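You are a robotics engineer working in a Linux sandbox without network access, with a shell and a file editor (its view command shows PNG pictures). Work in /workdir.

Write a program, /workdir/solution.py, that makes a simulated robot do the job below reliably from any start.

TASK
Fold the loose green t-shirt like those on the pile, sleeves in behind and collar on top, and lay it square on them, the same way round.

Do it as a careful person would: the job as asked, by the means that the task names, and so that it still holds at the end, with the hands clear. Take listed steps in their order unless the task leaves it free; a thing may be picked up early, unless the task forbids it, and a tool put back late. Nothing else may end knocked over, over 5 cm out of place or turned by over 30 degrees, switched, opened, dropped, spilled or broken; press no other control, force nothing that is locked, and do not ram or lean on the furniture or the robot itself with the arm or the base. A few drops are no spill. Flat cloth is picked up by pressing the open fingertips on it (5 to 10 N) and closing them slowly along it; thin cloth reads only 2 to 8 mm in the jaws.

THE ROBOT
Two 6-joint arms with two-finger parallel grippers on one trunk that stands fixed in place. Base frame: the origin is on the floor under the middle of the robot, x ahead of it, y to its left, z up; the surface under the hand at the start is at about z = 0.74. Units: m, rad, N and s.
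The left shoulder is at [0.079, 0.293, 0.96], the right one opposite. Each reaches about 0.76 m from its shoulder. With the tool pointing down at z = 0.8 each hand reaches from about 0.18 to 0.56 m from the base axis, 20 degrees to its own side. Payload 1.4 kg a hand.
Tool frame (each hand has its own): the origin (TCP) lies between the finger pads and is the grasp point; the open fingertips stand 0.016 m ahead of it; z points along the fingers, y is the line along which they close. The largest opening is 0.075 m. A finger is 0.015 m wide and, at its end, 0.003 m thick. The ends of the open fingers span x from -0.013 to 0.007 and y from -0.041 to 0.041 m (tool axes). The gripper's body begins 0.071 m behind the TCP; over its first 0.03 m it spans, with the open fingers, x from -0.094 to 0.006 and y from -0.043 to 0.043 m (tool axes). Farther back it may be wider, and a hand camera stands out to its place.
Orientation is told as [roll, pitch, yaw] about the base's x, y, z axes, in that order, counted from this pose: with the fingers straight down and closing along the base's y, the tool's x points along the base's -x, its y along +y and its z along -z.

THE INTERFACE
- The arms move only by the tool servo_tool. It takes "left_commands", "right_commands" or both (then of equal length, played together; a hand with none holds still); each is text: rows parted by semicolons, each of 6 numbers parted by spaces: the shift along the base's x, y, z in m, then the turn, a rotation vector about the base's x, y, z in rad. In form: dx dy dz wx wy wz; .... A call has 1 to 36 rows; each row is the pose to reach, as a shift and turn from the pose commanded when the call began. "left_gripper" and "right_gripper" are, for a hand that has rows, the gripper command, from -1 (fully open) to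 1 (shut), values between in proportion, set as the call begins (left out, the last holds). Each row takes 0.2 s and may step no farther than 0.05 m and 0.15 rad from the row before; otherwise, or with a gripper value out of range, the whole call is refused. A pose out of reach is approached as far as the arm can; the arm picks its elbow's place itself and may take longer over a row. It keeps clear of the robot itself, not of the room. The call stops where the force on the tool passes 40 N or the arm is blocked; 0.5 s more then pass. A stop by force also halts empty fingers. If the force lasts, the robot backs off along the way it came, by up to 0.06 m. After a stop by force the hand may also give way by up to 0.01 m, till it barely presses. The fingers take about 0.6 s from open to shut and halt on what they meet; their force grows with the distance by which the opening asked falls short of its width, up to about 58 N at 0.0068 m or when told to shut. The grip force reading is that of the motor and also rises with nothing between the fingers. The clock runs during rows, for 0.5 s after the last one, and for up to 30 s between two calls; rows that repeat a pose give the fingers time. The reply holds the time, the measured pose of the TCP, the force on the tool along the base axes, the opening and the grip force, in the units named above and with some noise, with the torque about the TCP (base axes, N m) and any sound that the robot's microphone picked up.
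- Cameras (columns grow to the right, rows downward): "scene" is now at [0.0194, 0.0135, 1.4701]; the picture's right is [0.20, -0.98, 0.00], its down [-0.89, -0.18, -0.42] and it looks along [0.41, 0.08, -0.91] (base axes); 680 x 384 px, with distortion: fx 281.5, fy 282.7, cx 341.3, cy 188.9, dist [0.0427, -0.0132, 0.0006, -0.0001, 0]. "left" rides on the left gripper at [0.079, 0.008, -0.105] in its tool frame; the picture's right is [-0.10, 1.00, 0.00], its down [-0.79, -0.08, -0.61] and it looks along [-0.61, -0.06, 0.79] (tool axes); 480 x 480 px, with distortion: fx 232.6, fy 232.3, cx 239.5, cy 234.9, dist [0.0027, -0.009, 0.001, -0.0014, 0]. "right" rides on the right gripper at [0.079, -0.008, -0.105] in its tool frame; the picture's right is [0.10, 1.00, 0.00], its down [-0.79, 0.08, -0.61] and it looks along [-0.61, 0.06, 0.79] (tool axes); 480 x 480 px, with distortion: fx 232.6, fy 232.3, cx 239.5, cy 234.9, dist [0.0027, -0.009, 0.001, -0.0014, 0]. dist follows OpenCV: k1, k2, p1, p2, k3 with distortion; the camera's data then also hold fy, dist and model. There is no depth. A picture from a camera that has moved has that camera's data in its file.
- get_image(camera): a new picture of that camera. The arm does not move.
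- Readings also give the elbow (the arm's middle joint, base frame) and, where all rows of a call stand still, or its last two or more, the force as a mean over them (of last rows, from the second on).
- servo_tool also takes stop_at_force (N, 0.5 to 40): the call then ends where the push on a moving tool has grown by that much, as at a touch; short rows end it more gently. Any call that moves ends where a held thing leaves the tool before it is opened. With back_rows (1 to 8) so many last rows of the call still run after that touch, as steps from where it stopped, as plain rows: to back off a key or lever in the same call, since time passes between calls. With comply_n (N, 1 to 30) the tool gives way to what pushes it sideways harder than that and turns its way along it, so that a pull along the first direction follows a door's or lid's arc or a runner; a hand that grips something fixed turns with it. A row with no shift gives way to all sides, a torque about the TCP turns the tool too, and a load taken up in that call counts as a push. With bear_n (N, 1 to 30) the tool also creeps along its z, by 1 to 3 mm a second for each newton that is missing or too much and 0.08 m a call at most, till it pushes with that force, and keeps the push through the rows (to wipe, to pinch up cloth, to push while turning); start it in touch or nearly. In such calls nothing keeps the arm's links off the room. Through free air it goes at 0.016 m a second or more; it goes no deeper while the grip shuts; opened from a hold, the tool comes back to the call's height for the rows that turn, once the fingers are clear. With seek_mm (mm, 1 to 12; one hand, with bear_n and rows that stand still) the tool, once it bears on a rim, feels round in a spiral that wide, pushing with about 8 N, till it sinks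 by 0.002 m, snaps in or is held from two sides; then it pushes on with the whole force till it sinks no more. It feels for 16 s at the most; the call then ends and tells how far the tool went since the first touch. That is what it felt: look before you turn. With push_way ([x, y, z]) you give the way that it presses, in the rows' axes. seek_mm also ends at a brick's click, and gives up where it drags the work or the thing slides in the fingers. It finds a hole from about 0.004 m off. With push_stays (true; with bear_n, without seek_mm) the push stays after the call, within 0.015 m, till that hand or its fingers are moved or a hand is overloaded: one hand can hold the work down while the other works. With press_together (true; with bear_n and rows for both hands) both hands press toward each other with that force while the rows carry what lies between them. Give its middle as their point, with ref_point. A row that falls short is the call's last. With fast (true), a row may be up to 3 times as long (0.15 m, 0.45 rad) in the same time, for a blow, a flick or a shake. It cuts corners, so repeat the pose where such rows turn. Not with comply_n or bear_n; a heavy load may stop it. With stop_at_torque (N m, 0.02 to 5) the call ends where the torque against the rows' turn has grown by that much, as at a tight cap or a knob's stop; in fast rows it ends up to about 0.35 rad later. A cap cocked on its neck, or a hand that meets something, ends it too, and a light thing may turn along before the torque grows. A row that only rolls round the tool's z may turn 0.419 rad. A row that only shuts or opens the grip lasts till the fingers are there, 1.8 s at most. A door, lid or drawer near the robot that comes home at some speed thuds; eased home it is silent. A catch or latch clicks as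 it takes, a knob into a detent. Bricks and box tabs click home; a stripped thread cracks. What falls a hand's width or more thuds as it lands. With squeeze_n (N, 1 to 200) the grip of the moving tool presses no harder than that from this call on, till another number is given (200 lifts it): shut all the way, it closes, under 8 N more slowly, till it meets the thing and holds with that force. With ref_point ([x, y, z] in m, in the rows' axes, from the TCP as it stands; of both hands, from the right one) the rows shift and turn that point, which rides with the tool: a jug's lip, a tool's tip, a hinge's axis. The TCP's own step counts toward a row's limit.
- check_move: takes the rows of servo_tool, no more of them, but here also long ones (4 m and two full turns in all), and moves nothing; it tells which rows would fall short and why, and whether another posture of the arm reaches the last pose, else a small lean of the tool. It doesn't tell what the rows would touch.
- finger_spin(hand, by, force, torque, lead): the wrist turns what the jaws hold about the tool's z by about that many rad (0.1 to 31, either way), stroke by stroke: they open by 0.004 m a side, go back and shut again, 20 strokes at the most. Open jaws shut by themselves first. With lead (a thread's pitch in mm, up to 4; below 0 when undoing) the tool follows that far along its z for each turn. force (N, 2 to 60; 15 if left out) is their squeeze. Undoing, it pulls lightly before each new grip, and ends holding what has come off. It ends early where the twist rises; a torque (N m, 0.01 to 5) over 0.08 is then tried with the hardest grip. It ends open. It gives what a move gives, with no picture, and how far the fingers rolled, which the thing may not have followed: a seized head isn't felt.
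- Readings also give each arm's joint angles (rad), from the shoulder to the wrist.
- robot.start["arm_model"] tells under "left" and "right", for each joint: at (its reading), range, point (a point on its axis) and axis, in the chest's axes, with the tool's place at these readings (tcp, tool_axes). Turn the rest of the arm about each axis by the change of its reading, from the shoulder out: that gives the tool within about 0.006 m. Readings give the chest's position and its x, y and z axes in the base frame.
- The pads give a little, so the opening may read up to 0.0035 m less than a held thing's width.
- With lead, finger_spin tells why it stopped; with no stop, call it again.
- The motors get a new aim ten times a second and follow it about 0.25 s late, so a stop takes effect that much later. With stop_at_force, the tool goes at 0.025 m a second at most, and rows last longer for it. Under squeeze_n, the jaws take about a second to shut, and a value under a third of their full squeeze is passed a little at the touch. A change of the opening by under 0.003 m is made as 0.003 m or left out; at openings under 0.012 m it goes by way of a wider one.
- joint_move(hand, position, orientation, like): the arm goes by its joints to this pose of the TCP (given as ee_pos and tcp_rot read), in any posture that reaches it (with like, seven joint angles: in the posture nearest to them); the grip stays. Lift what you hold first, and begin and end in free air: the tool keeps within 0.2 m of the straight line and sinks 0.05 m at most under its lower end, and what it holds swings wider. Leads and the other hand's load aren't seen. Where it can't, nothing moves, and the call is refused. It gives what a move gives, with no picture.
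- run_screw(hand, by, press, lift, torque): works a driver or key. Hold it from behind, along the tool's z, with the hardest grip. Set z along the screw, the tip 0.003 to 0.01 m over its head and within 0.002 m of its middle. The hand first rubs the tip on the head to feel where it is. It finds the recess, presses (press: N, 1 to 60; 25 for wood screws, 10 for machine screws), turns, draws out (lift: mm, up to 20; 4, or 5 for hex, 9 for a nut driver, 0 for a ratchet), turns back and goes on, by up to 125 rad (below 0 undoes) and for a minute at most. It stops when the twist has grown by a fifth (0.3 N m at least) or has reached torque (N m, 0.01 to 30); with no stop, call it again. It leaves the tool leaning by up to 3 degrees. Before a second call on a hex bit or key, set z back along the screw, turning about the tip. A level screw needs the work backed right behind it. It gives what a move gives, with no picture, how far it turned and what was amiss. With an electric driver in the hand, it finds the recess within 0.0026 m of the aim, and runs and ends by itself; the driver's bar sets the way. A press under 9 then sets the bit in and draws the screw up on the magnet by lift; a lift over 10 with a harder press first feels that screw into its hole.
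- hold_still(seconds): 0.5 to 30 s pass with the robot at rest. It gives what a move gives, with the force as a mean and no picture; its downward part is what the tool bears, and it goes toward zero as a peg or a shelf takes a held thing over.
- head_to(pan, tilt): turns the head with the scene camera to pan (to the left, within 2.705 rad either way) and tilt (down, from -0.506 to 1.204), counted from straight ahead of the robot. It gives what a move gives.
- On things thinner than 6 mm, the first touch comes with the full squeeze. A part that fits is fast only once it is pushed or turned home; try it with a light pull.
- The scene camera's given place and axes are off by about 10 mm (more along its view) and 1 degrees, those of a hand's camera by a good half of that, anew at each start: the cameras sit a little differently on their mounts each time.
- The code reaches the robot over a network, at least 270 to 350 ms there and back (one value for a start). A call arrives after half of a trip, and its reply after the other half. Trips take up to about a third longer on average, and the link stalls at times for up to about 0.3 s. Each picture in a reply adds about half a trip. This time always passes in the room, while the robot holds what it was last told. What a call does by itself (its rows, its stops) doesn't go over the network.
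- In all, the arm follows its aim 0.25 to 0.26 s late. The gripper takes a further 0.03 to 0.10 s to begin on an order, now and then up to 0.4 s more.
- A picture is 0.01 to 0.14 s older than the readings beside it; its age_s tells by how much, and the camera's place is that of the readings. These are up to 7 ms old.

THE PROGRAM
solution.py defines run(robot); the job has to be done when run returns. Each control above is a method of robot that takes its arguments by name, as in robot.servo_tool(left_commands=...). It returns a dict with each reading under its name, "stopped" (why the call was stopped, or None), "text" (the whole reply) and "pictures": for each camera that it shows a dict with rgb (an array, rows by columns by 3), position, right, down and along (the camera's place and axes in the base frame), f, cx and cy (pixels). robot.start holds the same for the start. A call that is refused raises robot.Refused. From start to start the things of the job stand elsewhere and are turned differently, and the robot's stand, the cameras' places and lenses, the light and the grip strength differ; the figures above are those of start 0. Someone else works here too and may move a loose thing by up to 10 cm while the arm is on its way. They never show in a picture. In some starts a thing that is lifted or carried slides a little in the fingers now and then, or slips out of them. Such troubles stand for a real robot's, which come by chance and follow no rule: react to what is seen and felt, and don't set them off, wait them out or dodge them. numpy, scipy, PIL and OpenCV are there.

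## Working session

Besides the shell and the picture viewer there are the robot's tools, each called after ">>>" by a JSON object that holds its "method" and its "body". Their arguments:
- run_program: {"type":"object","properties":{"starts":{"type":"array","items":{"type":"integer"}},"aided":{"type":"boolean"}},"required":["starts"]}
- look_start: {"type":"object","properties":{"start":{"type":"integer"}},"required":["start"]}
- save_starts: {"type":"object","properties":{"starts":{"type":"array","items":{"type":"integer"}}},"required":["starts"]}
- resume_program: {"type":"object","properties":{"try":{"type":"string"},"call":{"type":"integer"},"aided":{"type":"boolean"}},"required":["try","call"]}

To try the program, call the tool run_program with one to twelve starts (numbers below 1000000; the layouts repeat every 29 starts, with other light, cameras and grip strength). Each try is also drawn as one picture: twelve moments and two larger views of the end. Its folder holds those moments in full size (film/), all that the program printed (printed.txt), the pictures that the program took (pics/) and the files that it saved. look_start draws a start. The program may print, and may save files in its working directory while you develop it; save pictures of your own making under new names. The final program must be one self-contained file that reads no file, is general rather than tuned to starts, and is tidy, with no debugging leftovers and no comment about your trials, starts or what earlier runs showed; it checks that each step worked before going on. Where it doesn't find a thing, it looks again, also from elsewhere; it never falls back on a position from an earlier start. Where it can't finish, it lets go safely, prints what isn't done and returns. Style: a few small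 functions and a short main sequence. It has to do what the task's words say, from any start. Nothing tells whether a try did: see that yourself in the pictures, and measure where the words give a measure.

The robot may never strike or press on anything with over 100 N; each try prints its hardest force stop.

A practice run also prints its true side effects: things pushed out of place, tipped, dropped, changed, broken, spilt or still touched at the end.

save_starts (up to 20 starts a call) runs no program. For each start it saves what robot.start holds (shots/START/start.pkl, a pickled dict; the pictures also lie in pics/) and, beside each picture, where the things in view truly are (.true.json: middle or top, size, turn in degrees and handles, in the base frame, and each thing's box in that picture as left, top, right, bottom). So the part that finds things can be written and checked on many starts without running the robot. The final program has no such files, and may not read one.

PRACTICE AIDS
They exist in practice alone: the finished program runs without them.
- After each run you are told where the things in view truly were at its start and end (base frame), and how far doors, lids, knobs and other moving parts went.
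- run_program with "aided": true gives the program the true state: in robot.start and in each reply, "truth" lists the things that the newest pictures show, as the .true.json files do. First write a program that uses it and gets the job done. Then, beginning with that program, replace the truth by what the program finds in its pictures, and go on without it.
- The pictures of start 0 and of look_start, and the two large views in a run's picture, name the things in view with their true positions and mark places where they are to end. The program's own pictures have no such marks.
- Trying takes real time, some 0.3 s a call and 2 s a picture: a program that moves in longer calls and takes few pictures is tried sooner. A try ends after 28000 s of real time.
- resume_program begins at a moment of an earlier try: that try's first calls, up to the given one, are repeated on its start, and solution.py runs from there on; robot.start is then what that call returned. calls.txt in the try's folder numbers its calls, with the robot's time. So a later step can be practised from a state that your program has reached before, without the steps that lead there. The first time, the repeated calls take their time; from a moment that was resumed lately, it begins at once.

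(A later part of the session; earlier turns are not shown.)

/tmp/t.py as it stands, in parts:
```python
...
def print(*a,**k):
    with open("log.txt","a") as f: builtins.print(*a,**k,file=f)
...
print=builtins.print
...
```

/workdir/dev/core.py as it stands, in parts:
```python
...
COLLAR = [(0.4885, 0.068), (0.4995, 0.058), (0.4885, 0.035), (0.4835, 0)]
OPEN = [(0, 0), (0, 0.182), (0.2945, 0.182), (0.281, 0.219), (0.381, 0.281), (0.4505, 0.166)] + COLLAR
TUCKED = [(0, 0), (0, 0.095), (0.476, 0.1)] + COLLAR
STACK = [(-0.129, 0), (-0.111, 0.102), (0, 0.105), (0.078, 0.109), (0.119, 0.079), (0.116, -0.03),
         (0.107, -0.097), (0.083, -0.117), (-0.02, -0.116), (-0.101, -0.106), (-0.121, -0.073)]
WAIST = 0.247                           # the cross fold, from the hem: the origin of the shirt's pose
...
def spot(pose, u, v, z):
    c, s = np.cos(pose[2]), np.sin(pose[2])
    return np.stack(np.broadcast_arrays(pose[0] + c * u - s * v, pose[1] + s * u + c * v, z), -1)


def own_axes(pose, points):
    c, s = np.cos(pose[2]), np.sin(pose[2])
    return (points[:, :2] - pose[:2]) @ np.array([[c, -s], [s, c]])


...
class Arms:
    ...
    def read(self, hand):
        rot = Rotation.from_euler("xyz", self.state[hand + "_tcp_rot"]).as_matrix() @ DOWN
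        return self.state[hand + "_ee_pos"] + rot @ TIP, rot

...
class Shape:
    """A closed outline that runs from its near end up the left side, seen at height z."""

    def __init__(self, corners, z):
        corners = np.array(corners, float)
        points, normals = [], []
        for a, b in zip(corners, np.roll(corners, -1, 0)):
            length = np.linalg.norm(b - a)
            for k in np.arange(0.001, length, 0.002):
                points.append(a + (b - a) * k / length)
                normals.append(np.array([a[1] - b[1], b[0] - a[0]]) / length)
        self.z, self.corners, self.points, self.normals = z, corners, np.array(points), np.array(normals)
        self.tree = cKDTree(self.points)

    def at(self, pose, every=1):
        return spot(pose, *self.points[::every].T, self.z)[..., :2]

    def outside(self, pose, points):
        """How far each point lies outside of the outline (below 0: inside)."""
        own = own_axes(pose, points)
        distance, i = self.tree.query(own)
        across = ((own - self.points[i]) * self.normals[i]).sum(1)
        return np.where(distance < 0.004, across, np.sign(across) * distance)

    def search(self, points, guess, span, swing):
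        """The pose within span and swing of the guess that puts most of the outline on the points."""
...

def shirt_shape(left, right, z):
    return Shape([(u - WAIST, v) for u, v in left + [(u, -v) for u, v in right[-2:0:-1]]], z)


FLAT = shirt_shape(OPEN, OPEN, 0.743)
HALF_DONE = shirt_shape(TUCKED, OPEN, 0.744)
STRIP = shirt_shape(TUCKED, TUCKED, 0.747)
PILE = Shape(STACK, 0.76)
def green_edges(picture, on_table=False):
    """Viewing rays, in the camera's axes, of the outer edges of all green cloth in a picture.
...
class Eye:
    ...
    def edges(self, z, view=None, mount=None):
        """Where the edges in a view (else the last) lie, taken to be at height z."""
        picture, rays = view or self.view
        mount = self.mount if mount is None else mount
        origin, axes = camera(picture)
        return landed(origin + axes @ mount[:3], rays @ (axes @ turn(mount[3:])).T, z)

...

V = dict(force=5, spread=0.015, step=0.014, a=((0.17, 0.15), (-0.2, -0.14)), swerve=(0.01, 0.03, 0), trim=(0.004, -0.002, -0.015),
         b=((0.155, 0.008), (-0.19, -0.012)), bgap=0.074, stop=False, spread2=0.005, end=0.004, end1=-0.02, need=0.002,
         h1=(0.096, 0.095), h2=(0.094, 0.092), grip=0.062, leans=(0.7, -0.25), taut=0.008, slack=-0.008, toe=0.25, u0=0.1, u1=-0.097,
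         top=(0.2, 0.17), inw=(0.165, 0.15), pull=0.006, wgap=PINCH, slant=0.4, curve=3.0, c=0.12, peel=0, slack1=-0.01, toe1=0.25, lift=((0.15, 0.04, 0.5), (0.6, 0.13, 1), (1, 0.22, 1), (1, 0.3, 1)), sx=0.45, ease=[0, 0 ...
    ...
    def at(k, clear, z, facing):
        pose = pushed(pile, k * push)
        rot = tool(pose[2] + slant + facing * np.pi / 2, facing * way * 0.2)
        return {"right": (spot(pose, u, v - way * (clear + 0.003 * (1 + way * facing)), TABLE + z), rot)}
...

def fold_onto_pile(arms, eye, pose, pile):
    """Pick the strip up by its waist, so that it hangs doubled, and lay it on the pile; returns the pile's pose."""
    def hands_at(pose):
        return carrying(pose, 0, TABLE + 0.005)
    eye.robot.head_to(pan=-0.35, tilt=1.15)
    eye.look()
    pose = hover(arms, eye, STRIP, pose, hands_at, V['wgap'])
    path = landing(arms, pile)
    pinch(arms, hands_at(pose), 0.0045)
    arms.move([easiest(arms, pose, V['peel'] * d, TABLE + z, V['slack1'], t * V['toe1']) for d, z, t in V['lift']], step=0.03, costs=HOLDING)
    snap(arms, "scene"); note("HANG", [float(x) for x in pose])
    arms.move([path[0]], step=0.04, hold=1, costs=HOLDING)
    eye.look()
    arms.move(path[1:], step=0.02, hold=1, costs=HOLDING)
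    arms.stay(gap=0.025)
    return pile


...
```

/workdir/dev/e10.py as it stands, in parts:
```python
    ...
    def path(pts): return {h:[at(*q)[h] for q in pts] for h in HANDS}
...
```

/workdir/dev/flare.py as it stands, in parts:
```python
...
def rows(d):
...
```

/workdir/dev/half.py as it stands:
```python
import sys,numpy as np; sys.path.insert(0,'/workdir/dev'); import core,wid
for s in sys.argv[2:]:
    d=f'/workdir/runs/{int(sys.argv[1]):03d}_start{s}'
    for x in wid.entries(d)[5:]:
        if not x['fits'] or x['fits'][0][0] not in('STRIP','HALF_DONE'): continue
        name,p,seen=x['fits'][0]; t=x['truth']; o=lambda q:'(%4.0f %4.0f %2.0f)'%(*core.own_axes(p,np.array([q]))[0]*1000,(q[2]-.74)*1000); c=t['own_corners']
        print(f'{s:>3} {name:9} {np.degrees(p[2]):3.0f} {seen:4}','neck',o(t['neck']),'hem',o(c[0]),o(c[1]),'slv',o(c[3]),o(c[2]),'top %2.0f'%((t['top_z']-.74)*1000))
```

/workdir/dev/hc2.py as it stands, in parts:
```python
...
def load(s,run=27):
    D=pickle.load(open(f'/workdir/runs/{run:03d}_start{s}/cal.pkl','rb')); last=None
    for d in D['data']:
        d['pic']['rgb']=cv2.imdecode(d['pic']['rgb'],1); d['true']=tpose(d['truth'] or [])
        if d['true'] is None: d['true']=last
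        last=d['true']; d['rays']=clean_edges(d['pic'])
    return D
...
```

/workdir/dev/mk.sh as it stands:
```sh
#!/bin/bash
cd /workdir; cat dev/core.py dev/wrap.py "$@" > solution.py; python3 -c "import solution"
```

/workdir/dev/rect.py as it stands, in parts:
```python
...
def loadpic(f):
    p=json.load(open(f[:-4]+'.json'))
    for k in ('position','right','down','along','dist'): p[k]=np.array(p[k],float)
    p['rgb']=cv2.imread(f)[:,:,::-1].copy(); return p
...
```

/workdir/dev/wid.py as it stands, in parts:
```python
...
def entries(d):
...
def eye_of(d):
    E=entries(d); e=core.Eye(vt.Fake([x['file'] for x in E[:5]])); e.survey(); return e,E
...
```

View /workdir/dev/m.png

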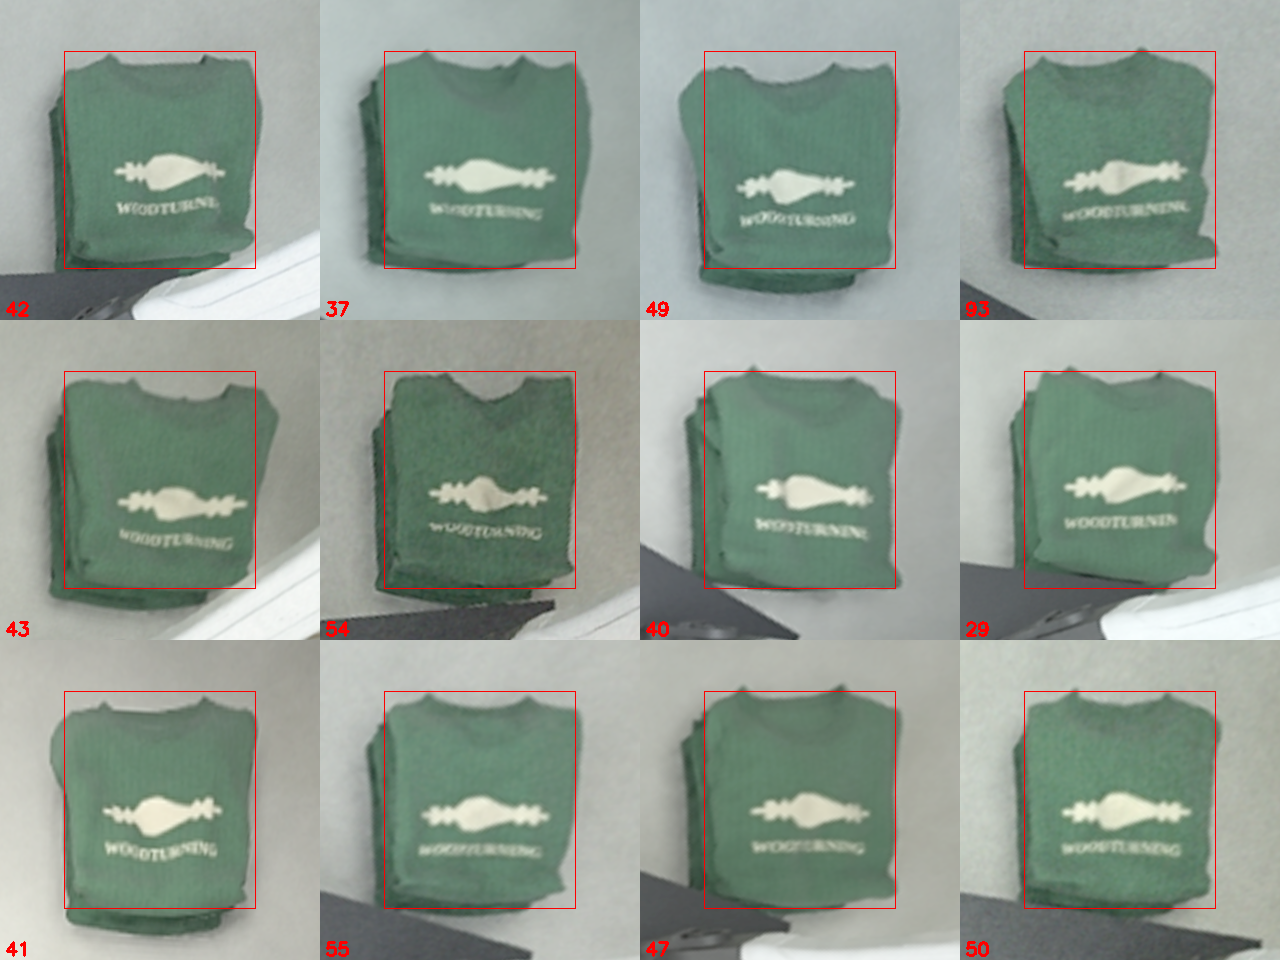

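```bash
cd /workdir; python3 dev/half.py 39 43 41 55; python3 dev/wid.py 39 43; grep -vE "^   (truth|pile)" runs/039_start43/log.txt | sed -n '/slide\/hover/,/note push/p' | cut -c1-230 | head -60; python3 - <<'E'
import sys,cv2,numpy as np; sys.path.insert(0,'/workdir/dev'); import wid
E=[e for e in wid.entries('/workdir/runs/039_start43')[5:] if e['fits']][:4]
T=[(255*(cv2.imread(e['file'])[40:330,130:560]/255.)**0.6).astype(np.uint8) for e in E]
cv2.imwrite('dev/m.png',cv2.resize(np.vstack([np.hstack(T[:2]),np.hstack(T[2:])]),None,fx=1.5,fy=1.5,interpolation=cv2.INTER_CUBIC))
E
```

```text
 43 HALF_DONE  86 0.78 neck ( 237   -5  2) hem (-240   28  2) (-240 -183  2) slv ( 140  -72  1) ( 136 -276  2) top 26
 43 STRIP      83 0.73 neck ( 217   -3  2) hem (-240   30  2) (-245  -27  2) slv ( 142    1 11) ( 136   70  5) top 26
 43 STRIP      34 0.74 neck ( 222  -34  2) hem (-238   39  2) (-248  -21  2) slv ( 145  -21 10) ( 147   47  5) top 25
 41 HALF_DONE  85 0.98 neck ( 230   15  2) hem (-250   33  2) (-241 -183  2) slv ( 134  -58  1) ( 143 -262  2) top 25
 41 STRIP      84 0.97 neck ( 229    8  2) hem (-246   39  2) (-237  -25  2) slv ( 139  -57  2) ( 150   46  5) top 24
 41 STRIP      29  1.0 neck ( 235    2  2) hem (-245   38  2) (-236  -30  2) slv ( 143  -60  1) ( 157   44  5) top 22
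 55 HALF_DONE  85 0.92 neck ( 232   15  2) hem (-248   29  2) (-242 -183  2) slv ( 130  -57  1) ( 141 -258  2) top 22
 55 STRIP      86 0.97 neck ( 229   10  2) hem (-246   32  2) (-240  -32  1) slv ( 127  -53  1) ( 151   51  5) top 29
 55 STRIP      28  1.0 neck ( 232    5  2) hem (-246   30  2) (-240  -33  1) slv ( 131  -56  1) ( 154   46  5) top 31
 43  83 0.73 |  92 -102 =194 |  97  -95 =192 |  95  -84 =179 |  94  -78 =172 |  98  -73 =172  neck   -3 hem   30  -27 slv    1   70 top 26
 43  34 0.74 |  99  -95 =194 |  93  -96 =188 |  83  -92 =175 |  74  -95 =169 |  69 -101 =169  neck  -34 hem   39  -21 slv  -21   47 top 25
20 servo turn_shirt/slide/hover t=35.2  | l n15 [0.617 0.089 0.773] e[-2  0  1] w[0 0 0] F[0.1, 0.0, 0.7] gap 0.0014 | r n15 [ 0.263 -0.22   0.776] e[ 0 -1  1] w[0 0 0] F[0.8, 0.4, 0.4] gap 0.0009
21 get_i turn_shirt/slide/hover/moved t=None 
22 servo turn_shirt/slide/press t=37.6  | l n4 [0.62  0.089 0.75 ] e[2 0 0] w[0 0 0] F[2.4, -1.0, 0.0] gap 0.0014 | r n4 [ 0.263 -0.22   0.751] e[ 0  0 -1] w[0 0 0] F[-0.4, -0.1, 0.9] gap 0.0009
23 servo turn_shirt/slide/press/stay t=39.7  | l n6 [0.622 0.088 0.743] e[ 1 -1 -7] w[0 0 0] F[-3.5, 1.3, 6.6] gap 0.0014 | r n6 [ 0.263 -0.219  0.745] e[ 0  1 -6] w[0 0 0] F[-0.1, 0.3, 1.2] gap 0.0009
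24 servo turn_shirt/slide/press/stay t=41.0  | l n2 [0.622 0.088 0.743] e[0 0 0] w[0 0 0] F[-3.9, 1.1, 5.6] gap 0.0014 | r n2 [ 0.263 -0.22   0.743] e[ 0 -1 -2] w[0 0 0] F[0.2, 0.2, 1.0] gap 0.0009
25 servo turn_shirt/slide/press/stay t=42.2  | l n2 [0.622 0.088 0.743] e[0 0 0] w[0 0 0] F[-3.4, 1.6, 7.0] gap 0.0014 | r n2 [ 0.263 -0.22   0.742] e[ 0  0 -2] w[0 0 0] F[0.1, -0.3, 9.0] gap 0.0009
26 servo turn_shirt/slide t=49.9  | l n33 [0.333 0.324 0.74 ] e[12 -3 -6] w[-2 -3  0] F[3.3, 0.7, 5.8] gap 0.0012 | r n33 [ 0.608 -0.08   0.747] e[ 1 -2  3] w[ 0  0 -1] F[-3.9, -2.3, 6.7] gap 0.0009
27 servo turn_shirt/withdraw t=53.6  | l n14 [0.258 0.55  0.917] e[-14   3  -3] w[3 1 0] F[-1.9, -1.0, 0.5] gap 0.0014 | r n14 [ 0.281 -0.327  0.895] e[ 1  3 -5] w[1 0 1] F[3.0, 0.3, 1.0] gap 0.0009
28 get_i turn_shirt/find t=None 
   fit ['FLAT'] [0.4798 0.1297] 84.8 seen 1.0
29 servo fold_side/hover t=57.4  | l n12 [0.402 0.325 0.775] e[1 1 0] w[ 0  0 -1] F[-1.1, 0.1, 0.6] gap 0.0644 | r n12 [ 0.362 -0.076  0.777] e[-1 -1  2] w[0 0 0] F[-0.8, -1.3, 0.0] gap 0.0646
30 get_i fold_side/hover/moved t=None 
31 servo fold_side/pinch/press t=59.7  | l n4 [0.401 0.324 0.753] e[-1  0  1] w[0 0 0] F[0.2, 0.9, 0.1] gap 0.0644 | r n4 [ 0.364 -0.076  0.752] e[0 0 0] w[0 0 0] F[-0.6, -0.5, 0.6] gap 0.0646
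32 servo fold_side/pinch/press/stay t=61.7  | l n6 [0.4   0.324 0.74 ] e[ -1   0 -13] w[0 0 0] F[-1.6, 1.1, 13.6] gap 0.0644 | r n6 [ 0.364 -0.076  0.743] e[  1   0 -10] w[0 0 0] F[-0.9, 0.0, 7.4] gap 0.0646
33 servo fold_side/pinch/stay t=67.6  | l n1 [0.4  0.32 0.74] e[ 0 -3  1] w[-1  0  0] F[1.6, 1.1, 9.3] gap 0.0062 | r n1 [ 0.364 -0.078  0.742] e[ 0 -3  0] w[-1  0  0] F[-1.5, -0.3, 10.3] gap 0.0071
34 servo fold_side t=71.3  | l n14 [0.564 0.315 0.932] e[-2  0 -7] w[0 1 0] F[2.4, -0.3, 0.2] gap 0.0062 | r n14 [ 0.516 -0.091  0.906] e[ 2  4 -5] w[1 0 0] F[-4.6, -0.5, -1.1] gap 0.0046
35 servo fold_side t=75.6  | l n17 [0.383 0.332 0.757] e[1 1 3] w[ 0 -1  1] F[2.4, -0.3, -1.5] gap 0.0062 | r n17 [ 0.343 -0.077  0.754] e[0 2 0] w[1 0 0] F[1.8, 2.3, -0.7] gap 0.0046
36 servo fold_side/stay t=76.9  | l n1 [0.384 0.334 0.758] e[1 1 1] w[0 0 0] F[-0.2, -1.3, 0.7] gap 0.026 | r n1 [ 0.341 -0.08   0.754] e[-2 -3  0] w[-1  0  0] F[0.0, 0.0, -1.4] gap 0.0267
37 servo fold_side/withdraw t=80.3  | l n13 [0.273 0.548 0.92 ] e[0 2 0] w[ 1 -1  0] F[-1.3, -0.6, 0.4] gap 0.026 | r n13 [ 0.28  -0.333  0.9  ] e[ 0 -3  0] w[0 0 0] F[1.8, 1.1, 0.1] gap 0.0267
38 get_i find t=None 
   fit ['HALF_DONE'] [0.4263 0.1305] 86.5 seen 0.78
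39 servo fold_side/hover t=84.4  | l n13 [0.531 0.312 0.775] e[0 1 0] w[-1  0  0] F[-1.9, 0.2, 0.2] gap 0.0651 | r n13 [ 0.501 -0.088  0.778] e[-2  2  2] w[0 0 1] F[-3.4, -2.3, 0.6] gap 0.0646
40 get_i fold_side/hover/moved t=None 
41 servo fold_side/pinch/press t=86.7  | l n4 [0.531 0.31  0.754] e[ 0 -1  2] w[0 0 0] F[-0.3, 0.2, 0.5] gap 0.0651 | r n4 [ 0.506 -0.09   0.751] e[ 2  1 -1] w[0 0 0] F[-2.7, -1.9, -0.4] gap 0.0646
42 servo fold_side/pinch/press/stay t=88.8  | l n6 [0.531 0.31  0.74 ] e[  0   0 -14] w[0 0 0] F[-0.9, 0.6, 9.3] gap 0.0651 | r n6 [ 0.505 -0.09   0.742] e[-1  0 -9] w[0 0 0] F[3.5, 3.2, 10.3] gap 0.0646
43 servo fold_side/pinch/stay t=91.6  | l n1 [0.531 0.308 0.74 ] e[ 0 -2  0] w[-1  0  0] F[0.8, 0.8, 9.8] gap 0.0044 | r n1 [ 0.504 -0.092  0.742] e[-1 -2  0] w[-1  0  0] F[1.9, 3.3, 11.1] gap 0.0035
44 servo fold_side t=95.3  | l n14 [0.368 0.327 0.932] e[ 1  0 -8] w[0 0 0] F[1.1, -1.2, -0.3] gap 0.0044 | r n14 [ 0.357 -0.082  0.901] e[ 4  4 -9] w[ 1 -1  0] F[2.2, 2.3, 1.1] gap 0.0035
45 servo fold_side t=99.4  | l n16 [0.526 0.32  0.755] e[-2  2  1] w[0 0 0] F[-4.0, -1.1, -0.1] gap 0.0044 | r n16 [ 0.497 -0.095  0.757] e[-2  1  2] w[0 0 0] F[-3.8, -1.1, 0.4] gap 0.0035
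46 servo fold_side/stay t=100.6  | l n1 [0.527 0.32  0.756] e[1 0 1] w[0 0 0] F[-3.0, 0.2, -0.4] gap 0.0262 | r n1 [ 0.494 -0.098  0.754] e[-3 -3 -3] w[0 0 0] F[2.9, 1.8, -0.3] gap 0.0265
47 servo fold_side/withdraw t=104.1  | l n13 [0.273 0.547 0.918] e[ 1  1 -2] w[0 0 0] F[-2.6, -2.3, -0.7] gap 0.0262 | r n13 [ 0.283 -0.329  0.9  ] e[3 1 0] w[-1  0  0] F[1.6, 0.7, -0.9] gap 0.0265
48 get_i find t=None 
   fit ['STRIP'] [0.4539 0.1423] 82.8 seen 0.73
49 servo slide/hover t=109.1  | l n12 [0.464 0.297 0.777] e[-1  1  2] w[0 0 0] F[0.1, -1.0, 0.7] gap 0.0741 | r n12 [ 0.439 -0.046  0.779] e[-1 -1  4] w[ 0  0 -1] F[-0.1, 0.5, 0.9] gap 0.0743
50 get_i slide/hover/moved t=None 
51 servo slide/press t=111.3  | l n4 [0.465 0.295 0.756] e[ 0 -1  0] w[0 0 0] F[-3.8, 0.6, 1.7] gap 0.0741 | r n4 [ 0.44  -0.045  0.756] e[-1  1  0] w[0 0 0] F[-1.1, 0.7, 0.6] gap 0.0743
52 servo slide/press/stay t=113.3  | l n6 [0.465 0.295 0.745] e[  0   0 -11] w[0 0 0] F[-1.7, 0.9, 2.5] gap 0.0741 | r n6 [ 0.439 -0.046  0.745] e[ -1  -1 -11] w[0 0 0] F[-2.0, -0.7, 5.0] gap 0.0743
53 servo slide/press/stay t=114.7  | l n2 [0.465 0.295 0.743] e[ 0  0 -1] w[0 0 0] F[-1.2, 0.7, 5.9] gap 0.0741 | r n2 [ 0.439 -0.046  0.744] e[0 0 0] w[0 0 0] F[-2.5, -1.0, 5.0] gap 0.0743
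54 servo slide t=120.1  | l n22 [0.591 0.106 0.746] e[1 6 5] w[1 0 1] F[0.7, 0.8, 6.8] gap 0.0741 | r n22 [ 0.283 -0.073  0.745] e[ 5 -1  1] w[ 0 -1  1] F[4.0, 0.2, 8.3] gap 0.0741
55 servo withdraw t=124.4  | l n17 [0.273 0.541 0.915] e[ 0 -5 -5] w[-1  0  1] F[-1.2, -1.8, 0.2] gap 0.0741 | r n17 [ 0.243 -0.624  0.949] e[-5  0 -2] w[ 0  0 -1] F[-1.9, 3.4, -0.9] gap 0.0743
56 get_i find t=None 
   fit ['STRIP'] [0.4491 0.0355] 34.1 seen 0.74
   fit ['PILE'] [ 0.3591 -0.545 ] -11.2 seen 1.0
   note push [ 0.359 -0.545 -0.195] [-0.033  0.187  0.045] to [ 0.359 -0.355 -0.15 ] u 0.023 -1.0
```

View /workdir/dev/m.png

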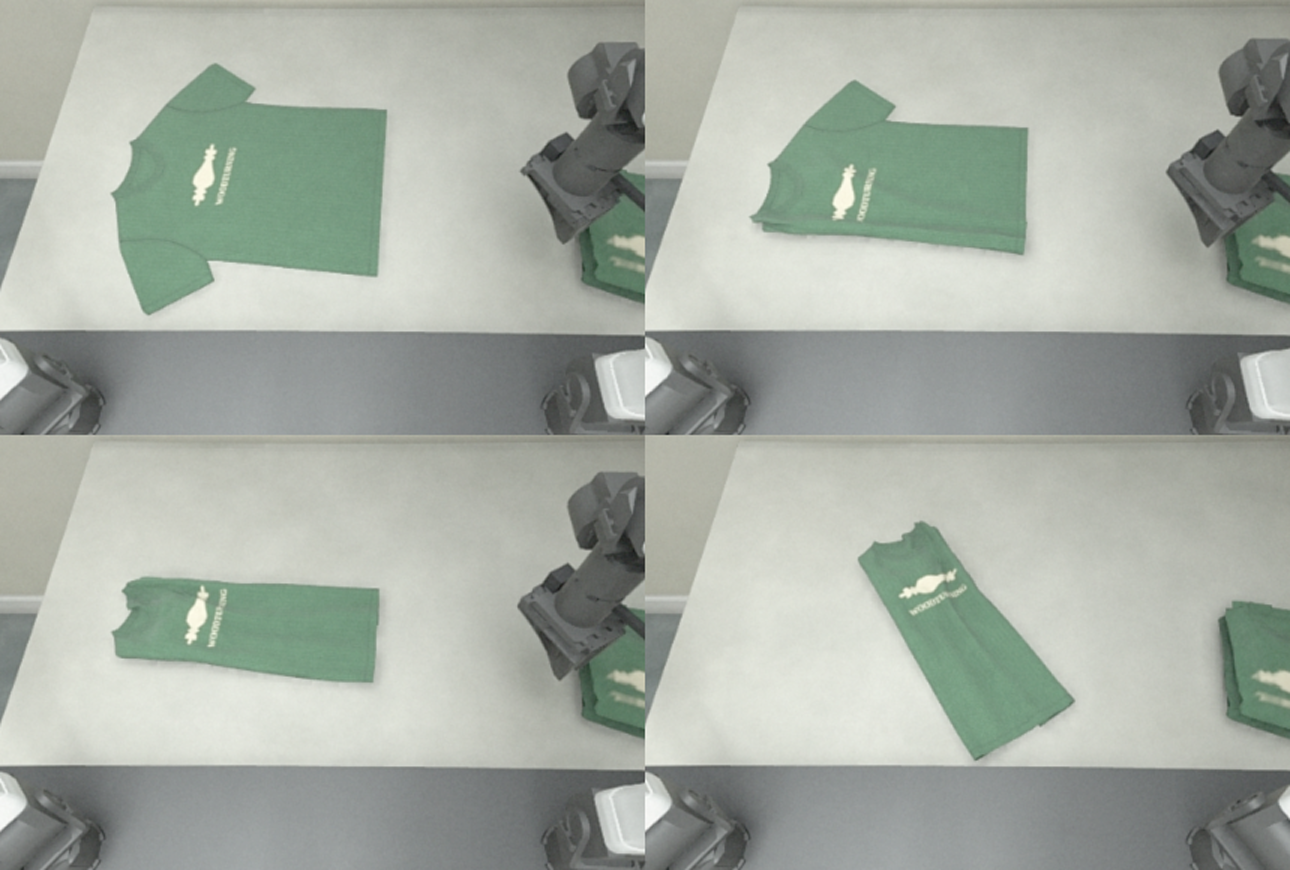

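```bash
cd /workdir; cat > dev/coll.py <<'E'
"""collect edge points + truth for HALF_DONE / STRIP pictures"""
import sys,glob,pickle,numpy as np; sys.path.insert(0,'/workdir/dev'); import core,wid
from rect import loadpic
from multiprocessing import Pool
def one(d):
    try: e,E=wid.eye_of(d)
    except Exception as x: return []
    out=[]
    for x in E[5:]:
        if x['fits'] and x['fits'][0][0] in('STRIP','HALF_DONE'):
            name,p,seen=x['fits'][0]; pic=loadpic(x['file']); out.append((d[-12:],name,p,seen,e.edges(getattr(core,name).z,(pic,core.green_edges(pic))),x['truth']))
    return out
if __name__=='__main__':
    D=sorted(sum([glob.glob(f'/workdir/runs/{int(r):03d}_*') for r in sys.argv[1:]],[]))
    with Pool(4) as p: R=sum(p.map(one,D),[])
    pickle.dump(R,open('/workdir/dev/coll.pkl','wb')); print(len(R))
E
python3 dev/coll.py 33 36 37 38 39; cat > dev/coll2.py <<'E'
import sys,pickle,numpy as np; sys.path.insert(0,'/workdir/dev'); import core
from core import *
R=pickle.load(open('/workdir/dev/coll.pkl','rb')); rows=[]
for d,name,p,seen,P,t in R:
    if name!='HALF_DONE' or not t: continue
    if d[-11:] in ('036_start40','036_start41','036_start55','036_start42','036_start50','036_start47','037_start43','037_start47','037_start50','037_start54'): continue
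    c=np.array(t['own_corners']+[t['neck']]); model=np.array([[-.247,-.182],[0.134,-.274],[0.2365,0]])
    q=least_squares(lambda q:(own_axes(q,c[[1,2,4]])-model).ravel(),p).x; Q=own_axes(q,P); Q=Q[(Q[:,1]>0.03)&(Q[:,1]<0.16)]
    e=[np.median(Q[abs(Q[:,0]-u)<0.01,1])*1000 for u in (-0.22,-0.12,0,0.1,0.18)]
    off=[own_axes(q,spot(p,u,0,0)[None])[0,1]*1000 for u in(-0.217,0.188)]
    rows.append(e+off); print(d,seen,np.round(e),'fit axis off',np.round(off),(own_axes(q,c[[1,2,4]])-model).ravel().round(3))
print(np.mean(rows,0).round(1),np.std(rows,0).round(1))
E
python3 dev/coll2.py
```

```text
182
/033_start29 0.89 [77. 83. 80. 76. 76.] fit axis off [ -3. -21.] [ 0.003  0.001 -0.     0.    -0.003 -0.001]
/033_start37 0.91 [89. 84. 77. 78. 81.] fit axis off [ -2. -18.] [ 0.002  0.    -0.     0.001 -0.002 -0.002]
/033_start40 0.94 [90. 85. 79. 78. 78.] fit axis off [ -1. -17.] [ 0.002  0.002  0.002 -0.    -0.003 -0.001]
/033_start41 0.99 [92. 89. 82. 83. 85.] fit axis off [  0. -13.] [-0.     0.001  0.002 -0.    -0.002 -0.001]
/033_start42 0.97 [96. 92. 87. 82. 80.] fit axis off [  3. -14.] [ 0.004  0.001 -0.001  0.001 -0.003 -0.002]
/033_start43 0.82 [91. 86. 78. 77. 77.] fit axis off [  1. -21.] [ 0.002  0.001  0.     0.001 -0.002 -0.002]
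/033_start47 0.84 [88. 86. 82. 80. 79.] fit axis off [  1. -18.] [ 0.003  0.002  0.001 -0.    -0.004 -0.001]
/033_start49 0.91 [94. 83. 78. 80. 84.] fit axis off [ -1. -16.] [ 0.004  0.001 -0.001  0.002 -0.003 -0.002]
/033_start50 0.9 [90. 85. 78. 77. 78.] fit axis off [ -2. -19.] [ 0.003  0.001  0.     0.    -0.003 -0.002]
/033_start54 1.0 [97. 91. 89. 88. 87.] fit axis off [ 3. -9.] [ 0.001  0.001  0.001  0.    -0.002 -0.001]
/033_start55 0.86 [79. 79. 78. 78. 78.] fit axis off [ -6. -19.] [ 0.002  0.001  0.001  0.    -0.003 -0.002]
/033_start93 0.98 [85. 87. 85. 82. 80.] fit axis off [ -0. -15.] [ 0.002  0.002  0.002 -0.001 -0.004 -0.001]
/036_start29 0.93 [78. 81. 79. 75. 75.] fit axis off [ -5. -20.] [ 0.001  0.002  0.002 -0.001 -0.003 -0.001]
/036_start37 0.84 [86. 79. 76. 75. 76.] fit axis off [ -4. -23.] [ 0.002  0.001  0.001 -0.    -0.003 -0.001]
/036_start43 0.94 [93. 87. 83. 83. 82.] fit axis off [  0. -14.] [ 0.003  0.001 -0.     0.    -0.002 -0.001]
/036_start49 0.86 [95. 91. 83. 80. 80.] fit axis off [  3. -18.] [ 0.002  0.    -0.001  0.002 -0.002 -0.002]
/036_start54 1.0 [87. 89. 85. 86. 90.] fit axis off [ 0. -9.] [ 0.001  0.001  0.001  0.    -0.002 -0.001]
/036_start93 0.99 [89. 89. 85. 82. 82.] fit axis off [  0. -14.] [ 0.     0.002  0.003 -0.    -0.003 -0.001]
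/037_start29 0.92 [86. 82. 78. 78. 78.] fit axis off [ -5. -18.] [ 0.004  0.001 -0.     0.002 -0.004 -0.003]
/037_start37 0.94 [87. 81. 76. 78. 83.] fit axis off [ -4. -16.] [ 0.003 -0.    -0.001  0.001 -0.001 -0.001]
/037_start40 0.99 [92. 89. 86. 83. 81.] fit axis off [  1. -13.] [ 0.001  0.002  0.003 -0.    -0.004 -0.002]
/037_start41 1.0 [86. 89. 87. 86. 86.] fit axis off [  0. -10.] [ 0.     0.001  0.002 -0.    -0.002 -0.001]
/037_start42 0.99 [91. 86. 85. 84. 82.] fit axis off [ -3. -12.] [ 0.003  0.001  0.     0.002 -0.003 -0.002]
/037_start49 0.93 [89. 87. 82. 80. 82.] fit axis off [ -0. -15.] [ 0.001  0.001  0.001  0.001 -0.002 -0.002]
/037_start55 0.77 [88. 83. 75. 75. 73.] fit axis off [ -4. -27.] [ 0.003 -0.    -0.002  0.002 -0.002 -0.002]
/037_start93 0.92 [84. 81. 79. 82. 80.] fit axis off [ -5. -16.] [ 0.002  0.002  0.003  0.001 -0.004 -0.003]
/039_start29 0.98 [90. 88. 84. 80. 76.] fit axis off [ -0. -17.] [ 0.001  0.001  0.001  0.    -0.003 -0.002]
/039_start37 0.91 [87. 87. 81. 79. 78.] fit axis off [ -1. -19.] [ 0.001  0.001  0.001  0.    -0.002 -0.001]
/039_start40 0.98 [91. 89. 84. 82. 81.] fit axis off [  1. -14.] [ 0.001  0.002  0.002  0.    -0.004 -0.002]
/039_start41 0.98 [95. 89. 82. 81. 83.] fit axis off [  1. -14.] [ 0.002  0.002  0.001 -0.001 -0.003 -0.001]
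/039_start42 0.98 [92. 87. 84. 83. 80.] fit axis off [ -0. -14.] [ 0.002  0.001  0.001  0.001 -0.003 -0.002]
/039_start43 0.78 [90. 84. 79. 77. 80.] fit axis off [1. 3.] [ 0.004  0.001 -0.001  0.001 -0.003 -0.002]
/039_start47 0.98 [89. 90. 84. 84. 84.] fit axis off [  2. -12.] [ 0.001  0.001  0.001  0.    -0.002 -0.001]
/039_start49 0.94 [96. 89. 84. 82. 80.] fit axis off [  3. -16.] [ 0.002  0.    -0.     0.001 -0.002 -0.001]
/039_start50 0.95 [90. 87. 82. 80. 81.] fit axis off [ -0. -17.] [ 0.002  0.001  0.001  0.002 -0.003 -0.003]
/039_start54 1.0 [88. 88. 88. 88. 86.] fit axis off [-0. -8.] [ 0.002  0.001  0.    -0.    -0.002 -0.001]
/039_start55 0.92 [90. 87. 82. 80. 81.] fit axis off [ -0. -16.] [ 0.001  0.     0.     0.002 -0.001 -0.002]
/039_start93 0.98 [85. 88. 84. 80. 82.] fit axis off [ -1. -14.] [ 0.001  0.002  0.003 -0.    -0.004 -0.002]
[ 89.   86.2  81.9  80.5  80.6  -0.7 -15.4] [4.6 3.3 3.5 3.3 3.5 2.4 4.9]
```

```bash
cd /workdir; cat > dev/coll3.py <<'E'
import sys,pickle,numpy as np; sys.path.insert(0,'/workdir/dev'); import core
from core import *
R=pickle.load(open('/workdir/dev/coll.pkl','rb'))
HALF=shirt_shape([(0,0),(0,0.089),(0.25,0.082),(0.476,0.081)]+COLLAR,OPEN,0.744)
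def fit(self,points,guess,band,scale):
    pose=self.search(points,np.asarray(guess,float),0.12,0.4)
    for k in range(2):
        close=points[abs(self.outside(pose,points))<band]
        pose=least_squares(lambda p:self.outside(p,close),pose,loss="cauchy",f_scale=scale,max_nfev=15).x
    return pose,np.mean(cKDTree(close[:,:2]).query(self.at(pose))[0]<0.015)
for band,scale in ((0.025,0.012),(0.035,0.02),(0.04,0.03)):
    rows=[];S=[]
    for d,name,p,seen,P,t in R:
        if not t: continue
        if name=='HALF_DONE':
            c=np.array(t['own_corners']+[t['neck']]); model=np.array([[-.245,-.181],[0.135,-.274],[0.2335,-0.001]])
            q=least_squares(lambda q:(own_axes(q,c[[1,2,4]])-model).ravel(),p).x; f,seen=fit(HALF,P,p,band,scale)
            rows.append([own_axes(q,spot(f,u,0,0)[None])[0,1]*1000 for u in(-0.217,0.188)]+[own_axes(q,f[None])[0,0]*1000,seen])
        else:
            f,seen=fit(STRIP,P,p,band,scale); Q=own_axes(f,P); Q=Q[abs(Q[:,1])<0.16]
            mid=[(np.median(Q[(abs(Q[:,0]-u)<0.012)&(Q[:,1]>0),1])+np.median(Q[(abs(Q[:,0]-u)<0.012)&(Q[:,1]<0),1]))*500 for u in(-0.15,0,0.17)]
            S.append(mid+[seen])
            if max(map(abs,mid))>6 or seen<0.7: print('  ',d,np.round(mid),round(seen,2))
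    print(band,scale,'half',np.mean(rows,0).round(2),np.std(rows,0).round(2),np.min(rows,0).round(2),'strip',np.mean(S,0).round(2),np.std(S,0).round(2),np.min(S,0).round(2))
E
python3 dev/coll3.py
```

```text
   /036_start40 [-0.  2. -6.] 0.87
   /036_start42 [ -0. -13. -16.] 0.75
   /036_start42 [ 6. 11. 18.] 0.63
   /036_start47 [ 1. -5. -9.] 0.79
   /036_start47 [3. 7. 8.] 0.72
   /036_start50 [-16. -16. -13.] 0.57
   /036_start50 [-17. -14. -16.] 0.55
   /036_start50 [16. 18. 14.] 0.61
   /036_start55 [  0.  -7. -12.] 0.71
   /039_start43 [  0.  -3. -11.] 0.76
0.025 0.012 half [ 3.81 -0.51 -0.71  1.  ] [2.36 2.62 1.64 0.  ] [-1.66 -8.35 -3.94  1.  ] strip [ 0.28 -0.04 -0.41  0.95] [3.09 3.62 4.2  0.1 ] [-17.16 -15.58 -16.05   0.55]
   /036_start42 [ 2.  0. -0.] 0.64
   /036_start50 [ 5.  2. -1.] 0.65
   /036_start50 [3. 4. 1.] 0.61
   /036_start50 [6. 7. 2.] 0.64
0.035 0.02 half [ 3.82 -0.47 -0.52  1.  ] [2.32 2.52 1.65 0.  ] [-1.35 -7.76 -3.64  1.  ] strip [0.61 0.38 0.11 0.97] [1.09 1.39 1.21 0.08] [-1.23 -2.82 -2.24  0.61]
   /036_start42 [ 2. -0. -1.] 0.64
   /036_start50 [2. 0. 1.] 0.63
   /036_start50 [-0.  3.  0.] 0.47
   /036_start50 [ 3.  4. -0.] 0.64
0.04 0.03 half [ 3.82 -0.44 -0.47  1.  ] [2.32 2.46 1.66 0.  ] [-1.46 -7.49 -3.56  1.  ] strip [ 0.53  0.29 -0.01  0.97] [0.82 1.25 1.12 0.09] [-1.09 -2.81 -2.31  0.47]
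```

```bash
cd /workdir; cp dev/core.py dev/core_039.py; python3 - <<'E'
s=open('dev/core.py').read()
s=s.replace('''TUCKED = [(0, 0), (0, 0.095), (0.476, 0.1)] + COLLAR
''','''FIRST = [(0, 0), (0, 0.093), (0.25, 0.085), (0.48, 0.086)] + COLLAR
TUCKED = [(0, 0), (0, 0.096), (0.25, 0.093), (0.476, 0.099)] + COLLAR
''')
s=s.replace('''    """A closed outline that runs from its near end up the left side, seen at height z."""

    def __init__(self, corners, z):''','''    """A closed outline that runs from its near end up the left side, seen at height z.
    The real edges may stray from it by give."""

    def __init__(self, corners, z, give=0.012):''')
s=s.replace("self.z, self.corners, self.points, self.normals = z, corners, np.array(points), np.array(normals)","self.z, self.give, self.points, self.normals = z, give, np.array(points), np.array(normals)")
old=s[s.index("    def fit(self"):s.index("def shirt_shape")]
s=s.replace(old,'''    def seen(self, pose, points):
        """The share of the outline along which there are points."""
        return np.mean(cKDTree(points[:, :2]).query(self.at(pose))[0] < 0.015)

    def fit(self, points, guess, span=0.12, swing=0.4):
        """The best pose, and the share of the outline that was seen there."""
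        pose = self.search(points, np.asarray(guess, float), span, swing)
        for _ in range(2):
            close = points[abs(self.outside(pose, points)) < self.give + 0.014]
            if len(close) < 20:
                return pose, 0.0
            pose = least_squares(lambda p: self.outside(p, close), pose, loss="cauchy", f_scale=self.give, max_nfev=15).x
        return pose, self.seen(pose, close)


''')
s=s.replace('''def shirt_shape(left, right, z):
    return Shape([(u - WAIST, v) for u, v in left + [(u, -v) for u, v in right[-2:0:-1]]], z)''','''def shirt_shape(left, right, *more):
    return Shape([(u - WAIST, v) for u, v in left + [(u, -v) for u, v in right[-2:0:-1]]], *more)''')
s=s.replace("HALF_DONE = shirt_shape(TUCKED, OPEN, 0.744)","HALF_DONE = shirt_shape(FIRST, OPEN, 0.744, 0.02)").replace("STRIP = shirt_shape(TUCKED, TUCKED, 0.747)","STRIP = shirt_shape(TUCKED, TUCKED, 0.747, 0.022)")
s=s.replace("h1=(0.096, 0.095), h2=(0.094, 0.092)","h1=(0.101, 0.095), h2=(0.099, 0.092)").replace("trim=(0.004, -0.002, -0.015)","trim=(0.008, 0.002, -0.005)")
open('dev/core.py','w').write(s)
E
cat > dev/pchk.py <<'E'
import sys,glob,pickle,os,numpy as np; sys.path.insert(0,'/workdir/dev'); import core,wid,re
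from core import *
from rect import loadpic
from multiprocessing import Pool
def one(d):
    e,E=wid.eye_of(d); k=[i for i,x in enumerate(E) if x['where']=='fold_onto_pile'][-1]
    p=[f[1] for x in E[:k] for f in x['fits'] if f[0]=='PILE'][-1]; out=[]
    for x in (E[k],E[k+1]):
        pic=loadpic(x['file']); out.append(e.edges(PILE.z,(pic,green_edges(pic))))
    return d[-12:],p,*out
if not os.path.exists('/workdir/dev/pchk.pkl'):
    D=sorted(sum([glob.glob(f'/workdir/runs/{int(r):03d}_*') for r in sys.argv[1:]],[]))
    with Pool(4) as p: pickle.dump(p.map(one,D),open('/workdir/dev/pchk.pkl','wb'))
rng=np.random.default_rng(0)
for d,p,P,F in pickle.load(open('/workdir/dev/pchk.pkl','rb')):
    f,seen=PILE.fit(P,p); r=[]
    for k in range(4):
        a=rng.uniform(0,6.28); g=p+np.r_[np.cos(a),np.sin(a),0]*rng.uniform(0.025,0.1); f2,s2=PILE.fit(P,g); r.append('%.2f>%.2f:%2.0f'%(PILE.seen(g,P),s2,np.linalg.norm(f2[:2]-p[:2])*1000))
    print(d,'%.2f %.2f'%(PILE.seen(p,P),seen),((f-p)*[1000,1000,57]).round(),*r)
E
python3 dev/pchk.py 33 37 38 39
```

```text
/033_start29 0.80 0.89 [11. -1. -1.] 0.08>0.89:11 0.72>0.88:11 0.20>0.89:11 0.07>0.89:11
/033_start37 0.68 0.67 [0. 1. 1.] 0.41>0.67: 1 0.27>0.67: 1 0.27>0.67: 1 0.15>0.67: 1
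/033_start40 0.88 0.89 [ 5. -0. -1.] 0.08>0.89: 5 0.15>0.89: 5 0.55>0.89: 5 0.07>0.89: 5
/033_start41 1.00 1.00 [ 2. -1. -0.] 0.07>1.00: 2 0.15>1.00: 2 0.29>1.00: 2 0.35>1.00: 2
/033_start42 0.84 0.84 [ 1. -0. -0.] 0.08>0.84: 1 0.45>0.84: 1 0.34>0.84: 1 0.12>0.84: 1
/033_start43 0.98 0.97 [ 3. -1.  1.] 0.08>0.97: 3 0.07>0.97: 3 0.07>0.97: 3 0.28>0.97: 3
/033_start47 0.93 0.93 [-1. -0.  0.] 0.07>0.93: 1 0.36>0.93: 1 0.28>0.93: 1 0.25>0.93: 0
/033_start49 1.00 1.00 [ 1. -0.  0.] 0.19>1.00: 1 0.44>1.00: 1 0.23>1.00: 1 0.16>1.00: 1
/033_start50 0.88 0.88 [ 4. -0. -0.] 0.13>0.88: 4 0.08>0.88: 4 0.15>0.88: 4 0.07>0.88: 4
/033_start54 1.00 0.99 [ 1. -0.  0.] 0.10>0.99: 1 0.36>0.99: 1 0.07>0.99: 1 0.50>0.99: 1
/033_start55 0.89 0.88 [ 3. -0.  1.] 0.21>0.89: 3 0.33>0.89: 3 0.07>0.89: 3 0.07>0.89: 3
/033_start93 0.57 0.56 [1. 0. 1.] 0.36>0.56: 1 0.23>0.56: 1 0.38>0.56: 1 0.33>0.56: 1
/037_start29 0.75 0.87 [12. -1. -3.] 0.08>0.87:12 0.19>0.87:12 0.34>0.87:12 0.19>0.87:12
/037_start37 0.87 0.87 [ 2. -0. -0.] 0.20>0.87: 2 0.07>0.87: 2 0.43>0.87: 2 0.39>0.87: 2
/037_start40 0.83 0.84 [ 4. -0. -2.] 0.26>0.84: 4 0.17>0.84: 4 0.23>0.84: 4 0.33>0.84: 4
/037_start41 1.00 1.00 [ 1. -0.  0.] 0.09>1.00: 1 0.55>1.00: 1 0.16>1.00: 1 0.50>1.00: 1
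/037_start42 0.90 0.90 [ 3. -1.  0.] 0.13>0.90: 3 0.07>0.90: 3 0.16>0.90: 3 0.10>0.90: 3
/037_start43 1.00 1.00 [ 5. -2.  0.] 0.14>1.00: 5 0.49>1.00: 5 0.08>1.00: 5 0.36>1.00: 5
/037_start47 0.99 1.00 [ 4. -0.  1.] 0.07>1.00: 4 0.35>1.00: 4 0.07>1.00: 4 0.48>1.00: 4
/037_start49 1.00 1.00 [ 2. -0.  1.] 0.14>1.00: 2 0.13>1.00: 2 0.74>1.00: 2 0.33>1.00: 2
/037_start50 0.85 0.86 [ 4. -0. -1.] 0.08>0.86: 4 0.13>0.86: 4 0.28>0.86: 4 0.14>0.86: 4
/037_start54 0.81 0.81 [-0.  0.  0.] 0.18>0.81: 0 0.08>0.81: 0 0.17>0.81: 0 0.18>0.81: 0
/037_start55 0.81 0.81 [ 3. -1. -1.] 0.07>0.81: 3 0.19>0.81: 3 0.13>0.81: 3 0.08>0.81: 3
/037_start93 0.78 0.78 [-0. -1. -1.] 0.19>0.78: 1 0.20>0.78: 1 0.44>0.78: 1 0.08>0.78: 1
038_start117 1.00 1.00 [ 1. -0. -0.] 0.41>1.00: 1 0.49>1.00: 1 0.41>1.00: 1 0.48>1.00: 1
038_start118 0.91 0.91 [ 2.  0. -0.] 0.30>0.91: 2 0.07>0.91: 2 0.22>0.91: 2 0.52>0.91: 2
038_start119 0.96 0.96 [ 2. -0.  0.] 0.35>0.96: 2 0.19>0.96: 2 0.21>0.96: 2 0.17>0.96: 2
038_start123 1.00 1.00 [2. 0. 0.] 0.20>1.00: 2 0.23>1.00: 2 0.29>1.00: 2 0.60>1.00: 2
038_start124 0.92 0.93 [-3. -1.  1.] 0.09>0.93: 3 0.35>0.93: 3 0.13>0.94: 3 0.13>0.93: 3
038_start126 0.88 0.88 [ 2. -0.  0.] 0.35>0.88: 2 0.15>0.88: 2 0.08>0.88: 2 0.18>0.88: 2
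038_start127 0.88 0.89 [ 4. -0. -0.] 0.08>0.89: 4 0.34>0.89: 4 0.25>0.89: 4 0.07>0.89: 4
038_start129 0.86 0.86 [ 2. -0.  1.] 0.14>0.86: 2 0.14>0.86: 2 0.35>0.86: 2 0.42>0.86: 2
038_start130 1.00 1.00 [ 3. -1. -1.] 0.39>1.00: 3 0.26>1.00: 3 0.29>1.00: 3 0.30>1.00: 3
038_start133 0.88 0.88 [ 1. -0.  0.] 0.09>0.88: 1 0.27>0.88: 1 0.39>0.88: 1 0.12>0.88: 1
038_start138 0.94 0.95 [ 0. -1.  1.] 0.12>0.95: 1 0.29>0.95: 1 0.24>0.95: 1 0.16>0.95: 1
038_start140 1.00 1.00 [ 2. -0. -0.] 0.32>1.00: 2 0.29>1.00: 2 0.24>1.00: 2 0.10>1.00: 2
/039_start29 0.81 0.87 [11. -1. -1.] 0.26>0.86:11 0.19>0.86:11 0.25>0.86:11 0.07>0.86:11
/039_start37 0.86 0.86 [ 3.  0. -0.] 0.07>0.86: 3 0.07>0.86: 3 0.23>0.86: 3 0.44>0.86: 3
/039_start40 0.82 0.83 [ 4.  0. -2.] 0.19>0.83: 4 0.33>0.83: 4 0.41>0.83: 4 0.08>0.83: 4
/039_start41 1.00 1.00 [ 2. -0. -1.] 0.22>1.00: 2 0.07>1.00: 2 0.33>1.00: 2 0.25>1.00: 2
/039_start42 1.00 1.00 [ 3. -1. -0.] 0.07>1.00: 3 0.46>1.00: 3 0.26>1.00: 3 0.19>1.00: 3
/039_start43 1.00 1.00 [ 3. -1.  1.] 0.09>1.00: 3 0.64>1.00: 3 0.49>1.00: 3 0.21>1.00: 3
/039_start47 0.90 0.91 [ 6. -0. -0.] 0.31>0.91: 6 0.17>0.91: 6 0.47>0.91: 6 0.08>0.91: 6
/039_start49 1.00 1.00 [ 2. -0. -1.] 0.15>1.00: 1 0.31>1.00: 2 0.07>1.00: 2 0.50>1.00: 2
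/039_start50 0.85 0.85 [ 3. -0. -1.] 0.07>0.85: 3 0.08>0.85: 3 0.07>0.85: 3 0.12>0.85: 3
/039_start54 0.94 0.94 [ 1. -0.  0.] 0.26>0.94: 1 0.46>0.94: 1 0.47>0.94: 1 0.07>0.94: 1
/039_start55 0.82 0.82 [ 3. -0. -1.] 0.50>0.82: 3 0.13>0.82: 3 0.12>0.82: 3 0.07>0.82: 3
/039_start93 0.79 0.79 [-1. -1. -0.] 0.41>0.79: 1 0.30>0.79: 1 0.44>0.79: 1 0.08>0.79: 1
```

```bash
cd /workdir; grep -c "None$" runs/03[3-9]_*/log.txt | grep -v ":0" | head -20; grep -lE "hover/(find|withdraw)" runs/03[3-9]_*/log.txt; grep -hE "note (left|right) None" runs/03[3-9]_*/log.txt | sort | uniq -c; echo; grep -h "turn_shirt/find" -c runs/03[3-9]_*/log.txt | sort | uniq -c; grep -hE "pinch/stay" runs/03[789]_*/log.txt | awk '{print $3}' | sort | uniq -c;  grep -h ">>" runs/03[3-9]_*/log.txt | sed 's/[0-9.]\+/N/g' | sort | uniq -c | sort -rn | head; grep -h "fit \['FLAT'\]" runs/03[789]_*/log.txt | awk '$(NF-2)>60' | sed 's/.*\] \[//; s/\]//' | awk '{print $1,$2,$3,$5}' | sort -k3 -n | sed -n '1,3p;$p'; grep -h "fit \['STRIP'\]" runs/03[789]_*/log.txt | awk '$(NF-2)<60' | sed 's/.*\] \[//; s/\]//' | awk '{print $1,$2,$3,$5}' | sort -k3 -n | sed -n '1,3p;34,36p'
```

```text
runs/038_start127/log.txt

      2 0
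     60 1
     36 fold_onto_pile/pinch/stay
     72 fold_side/pinch/stay
0.4691 0.1328 82.8 1.0
0.473 0.1325 84.0 1.0
0.4745 0.1364 84.1 1.0
0.4757 0.1797 86.1 1.0
0.4542 0.0494 27.4 1.0
0.4556 0.0237 27.6 0.99
0.4547 0.047 27.8 1.0
0.4591 0.0241 29.3 0.99
0.4599 0.0242 29.3 0.99
0.4577 0.0263 29.4 1.0
```

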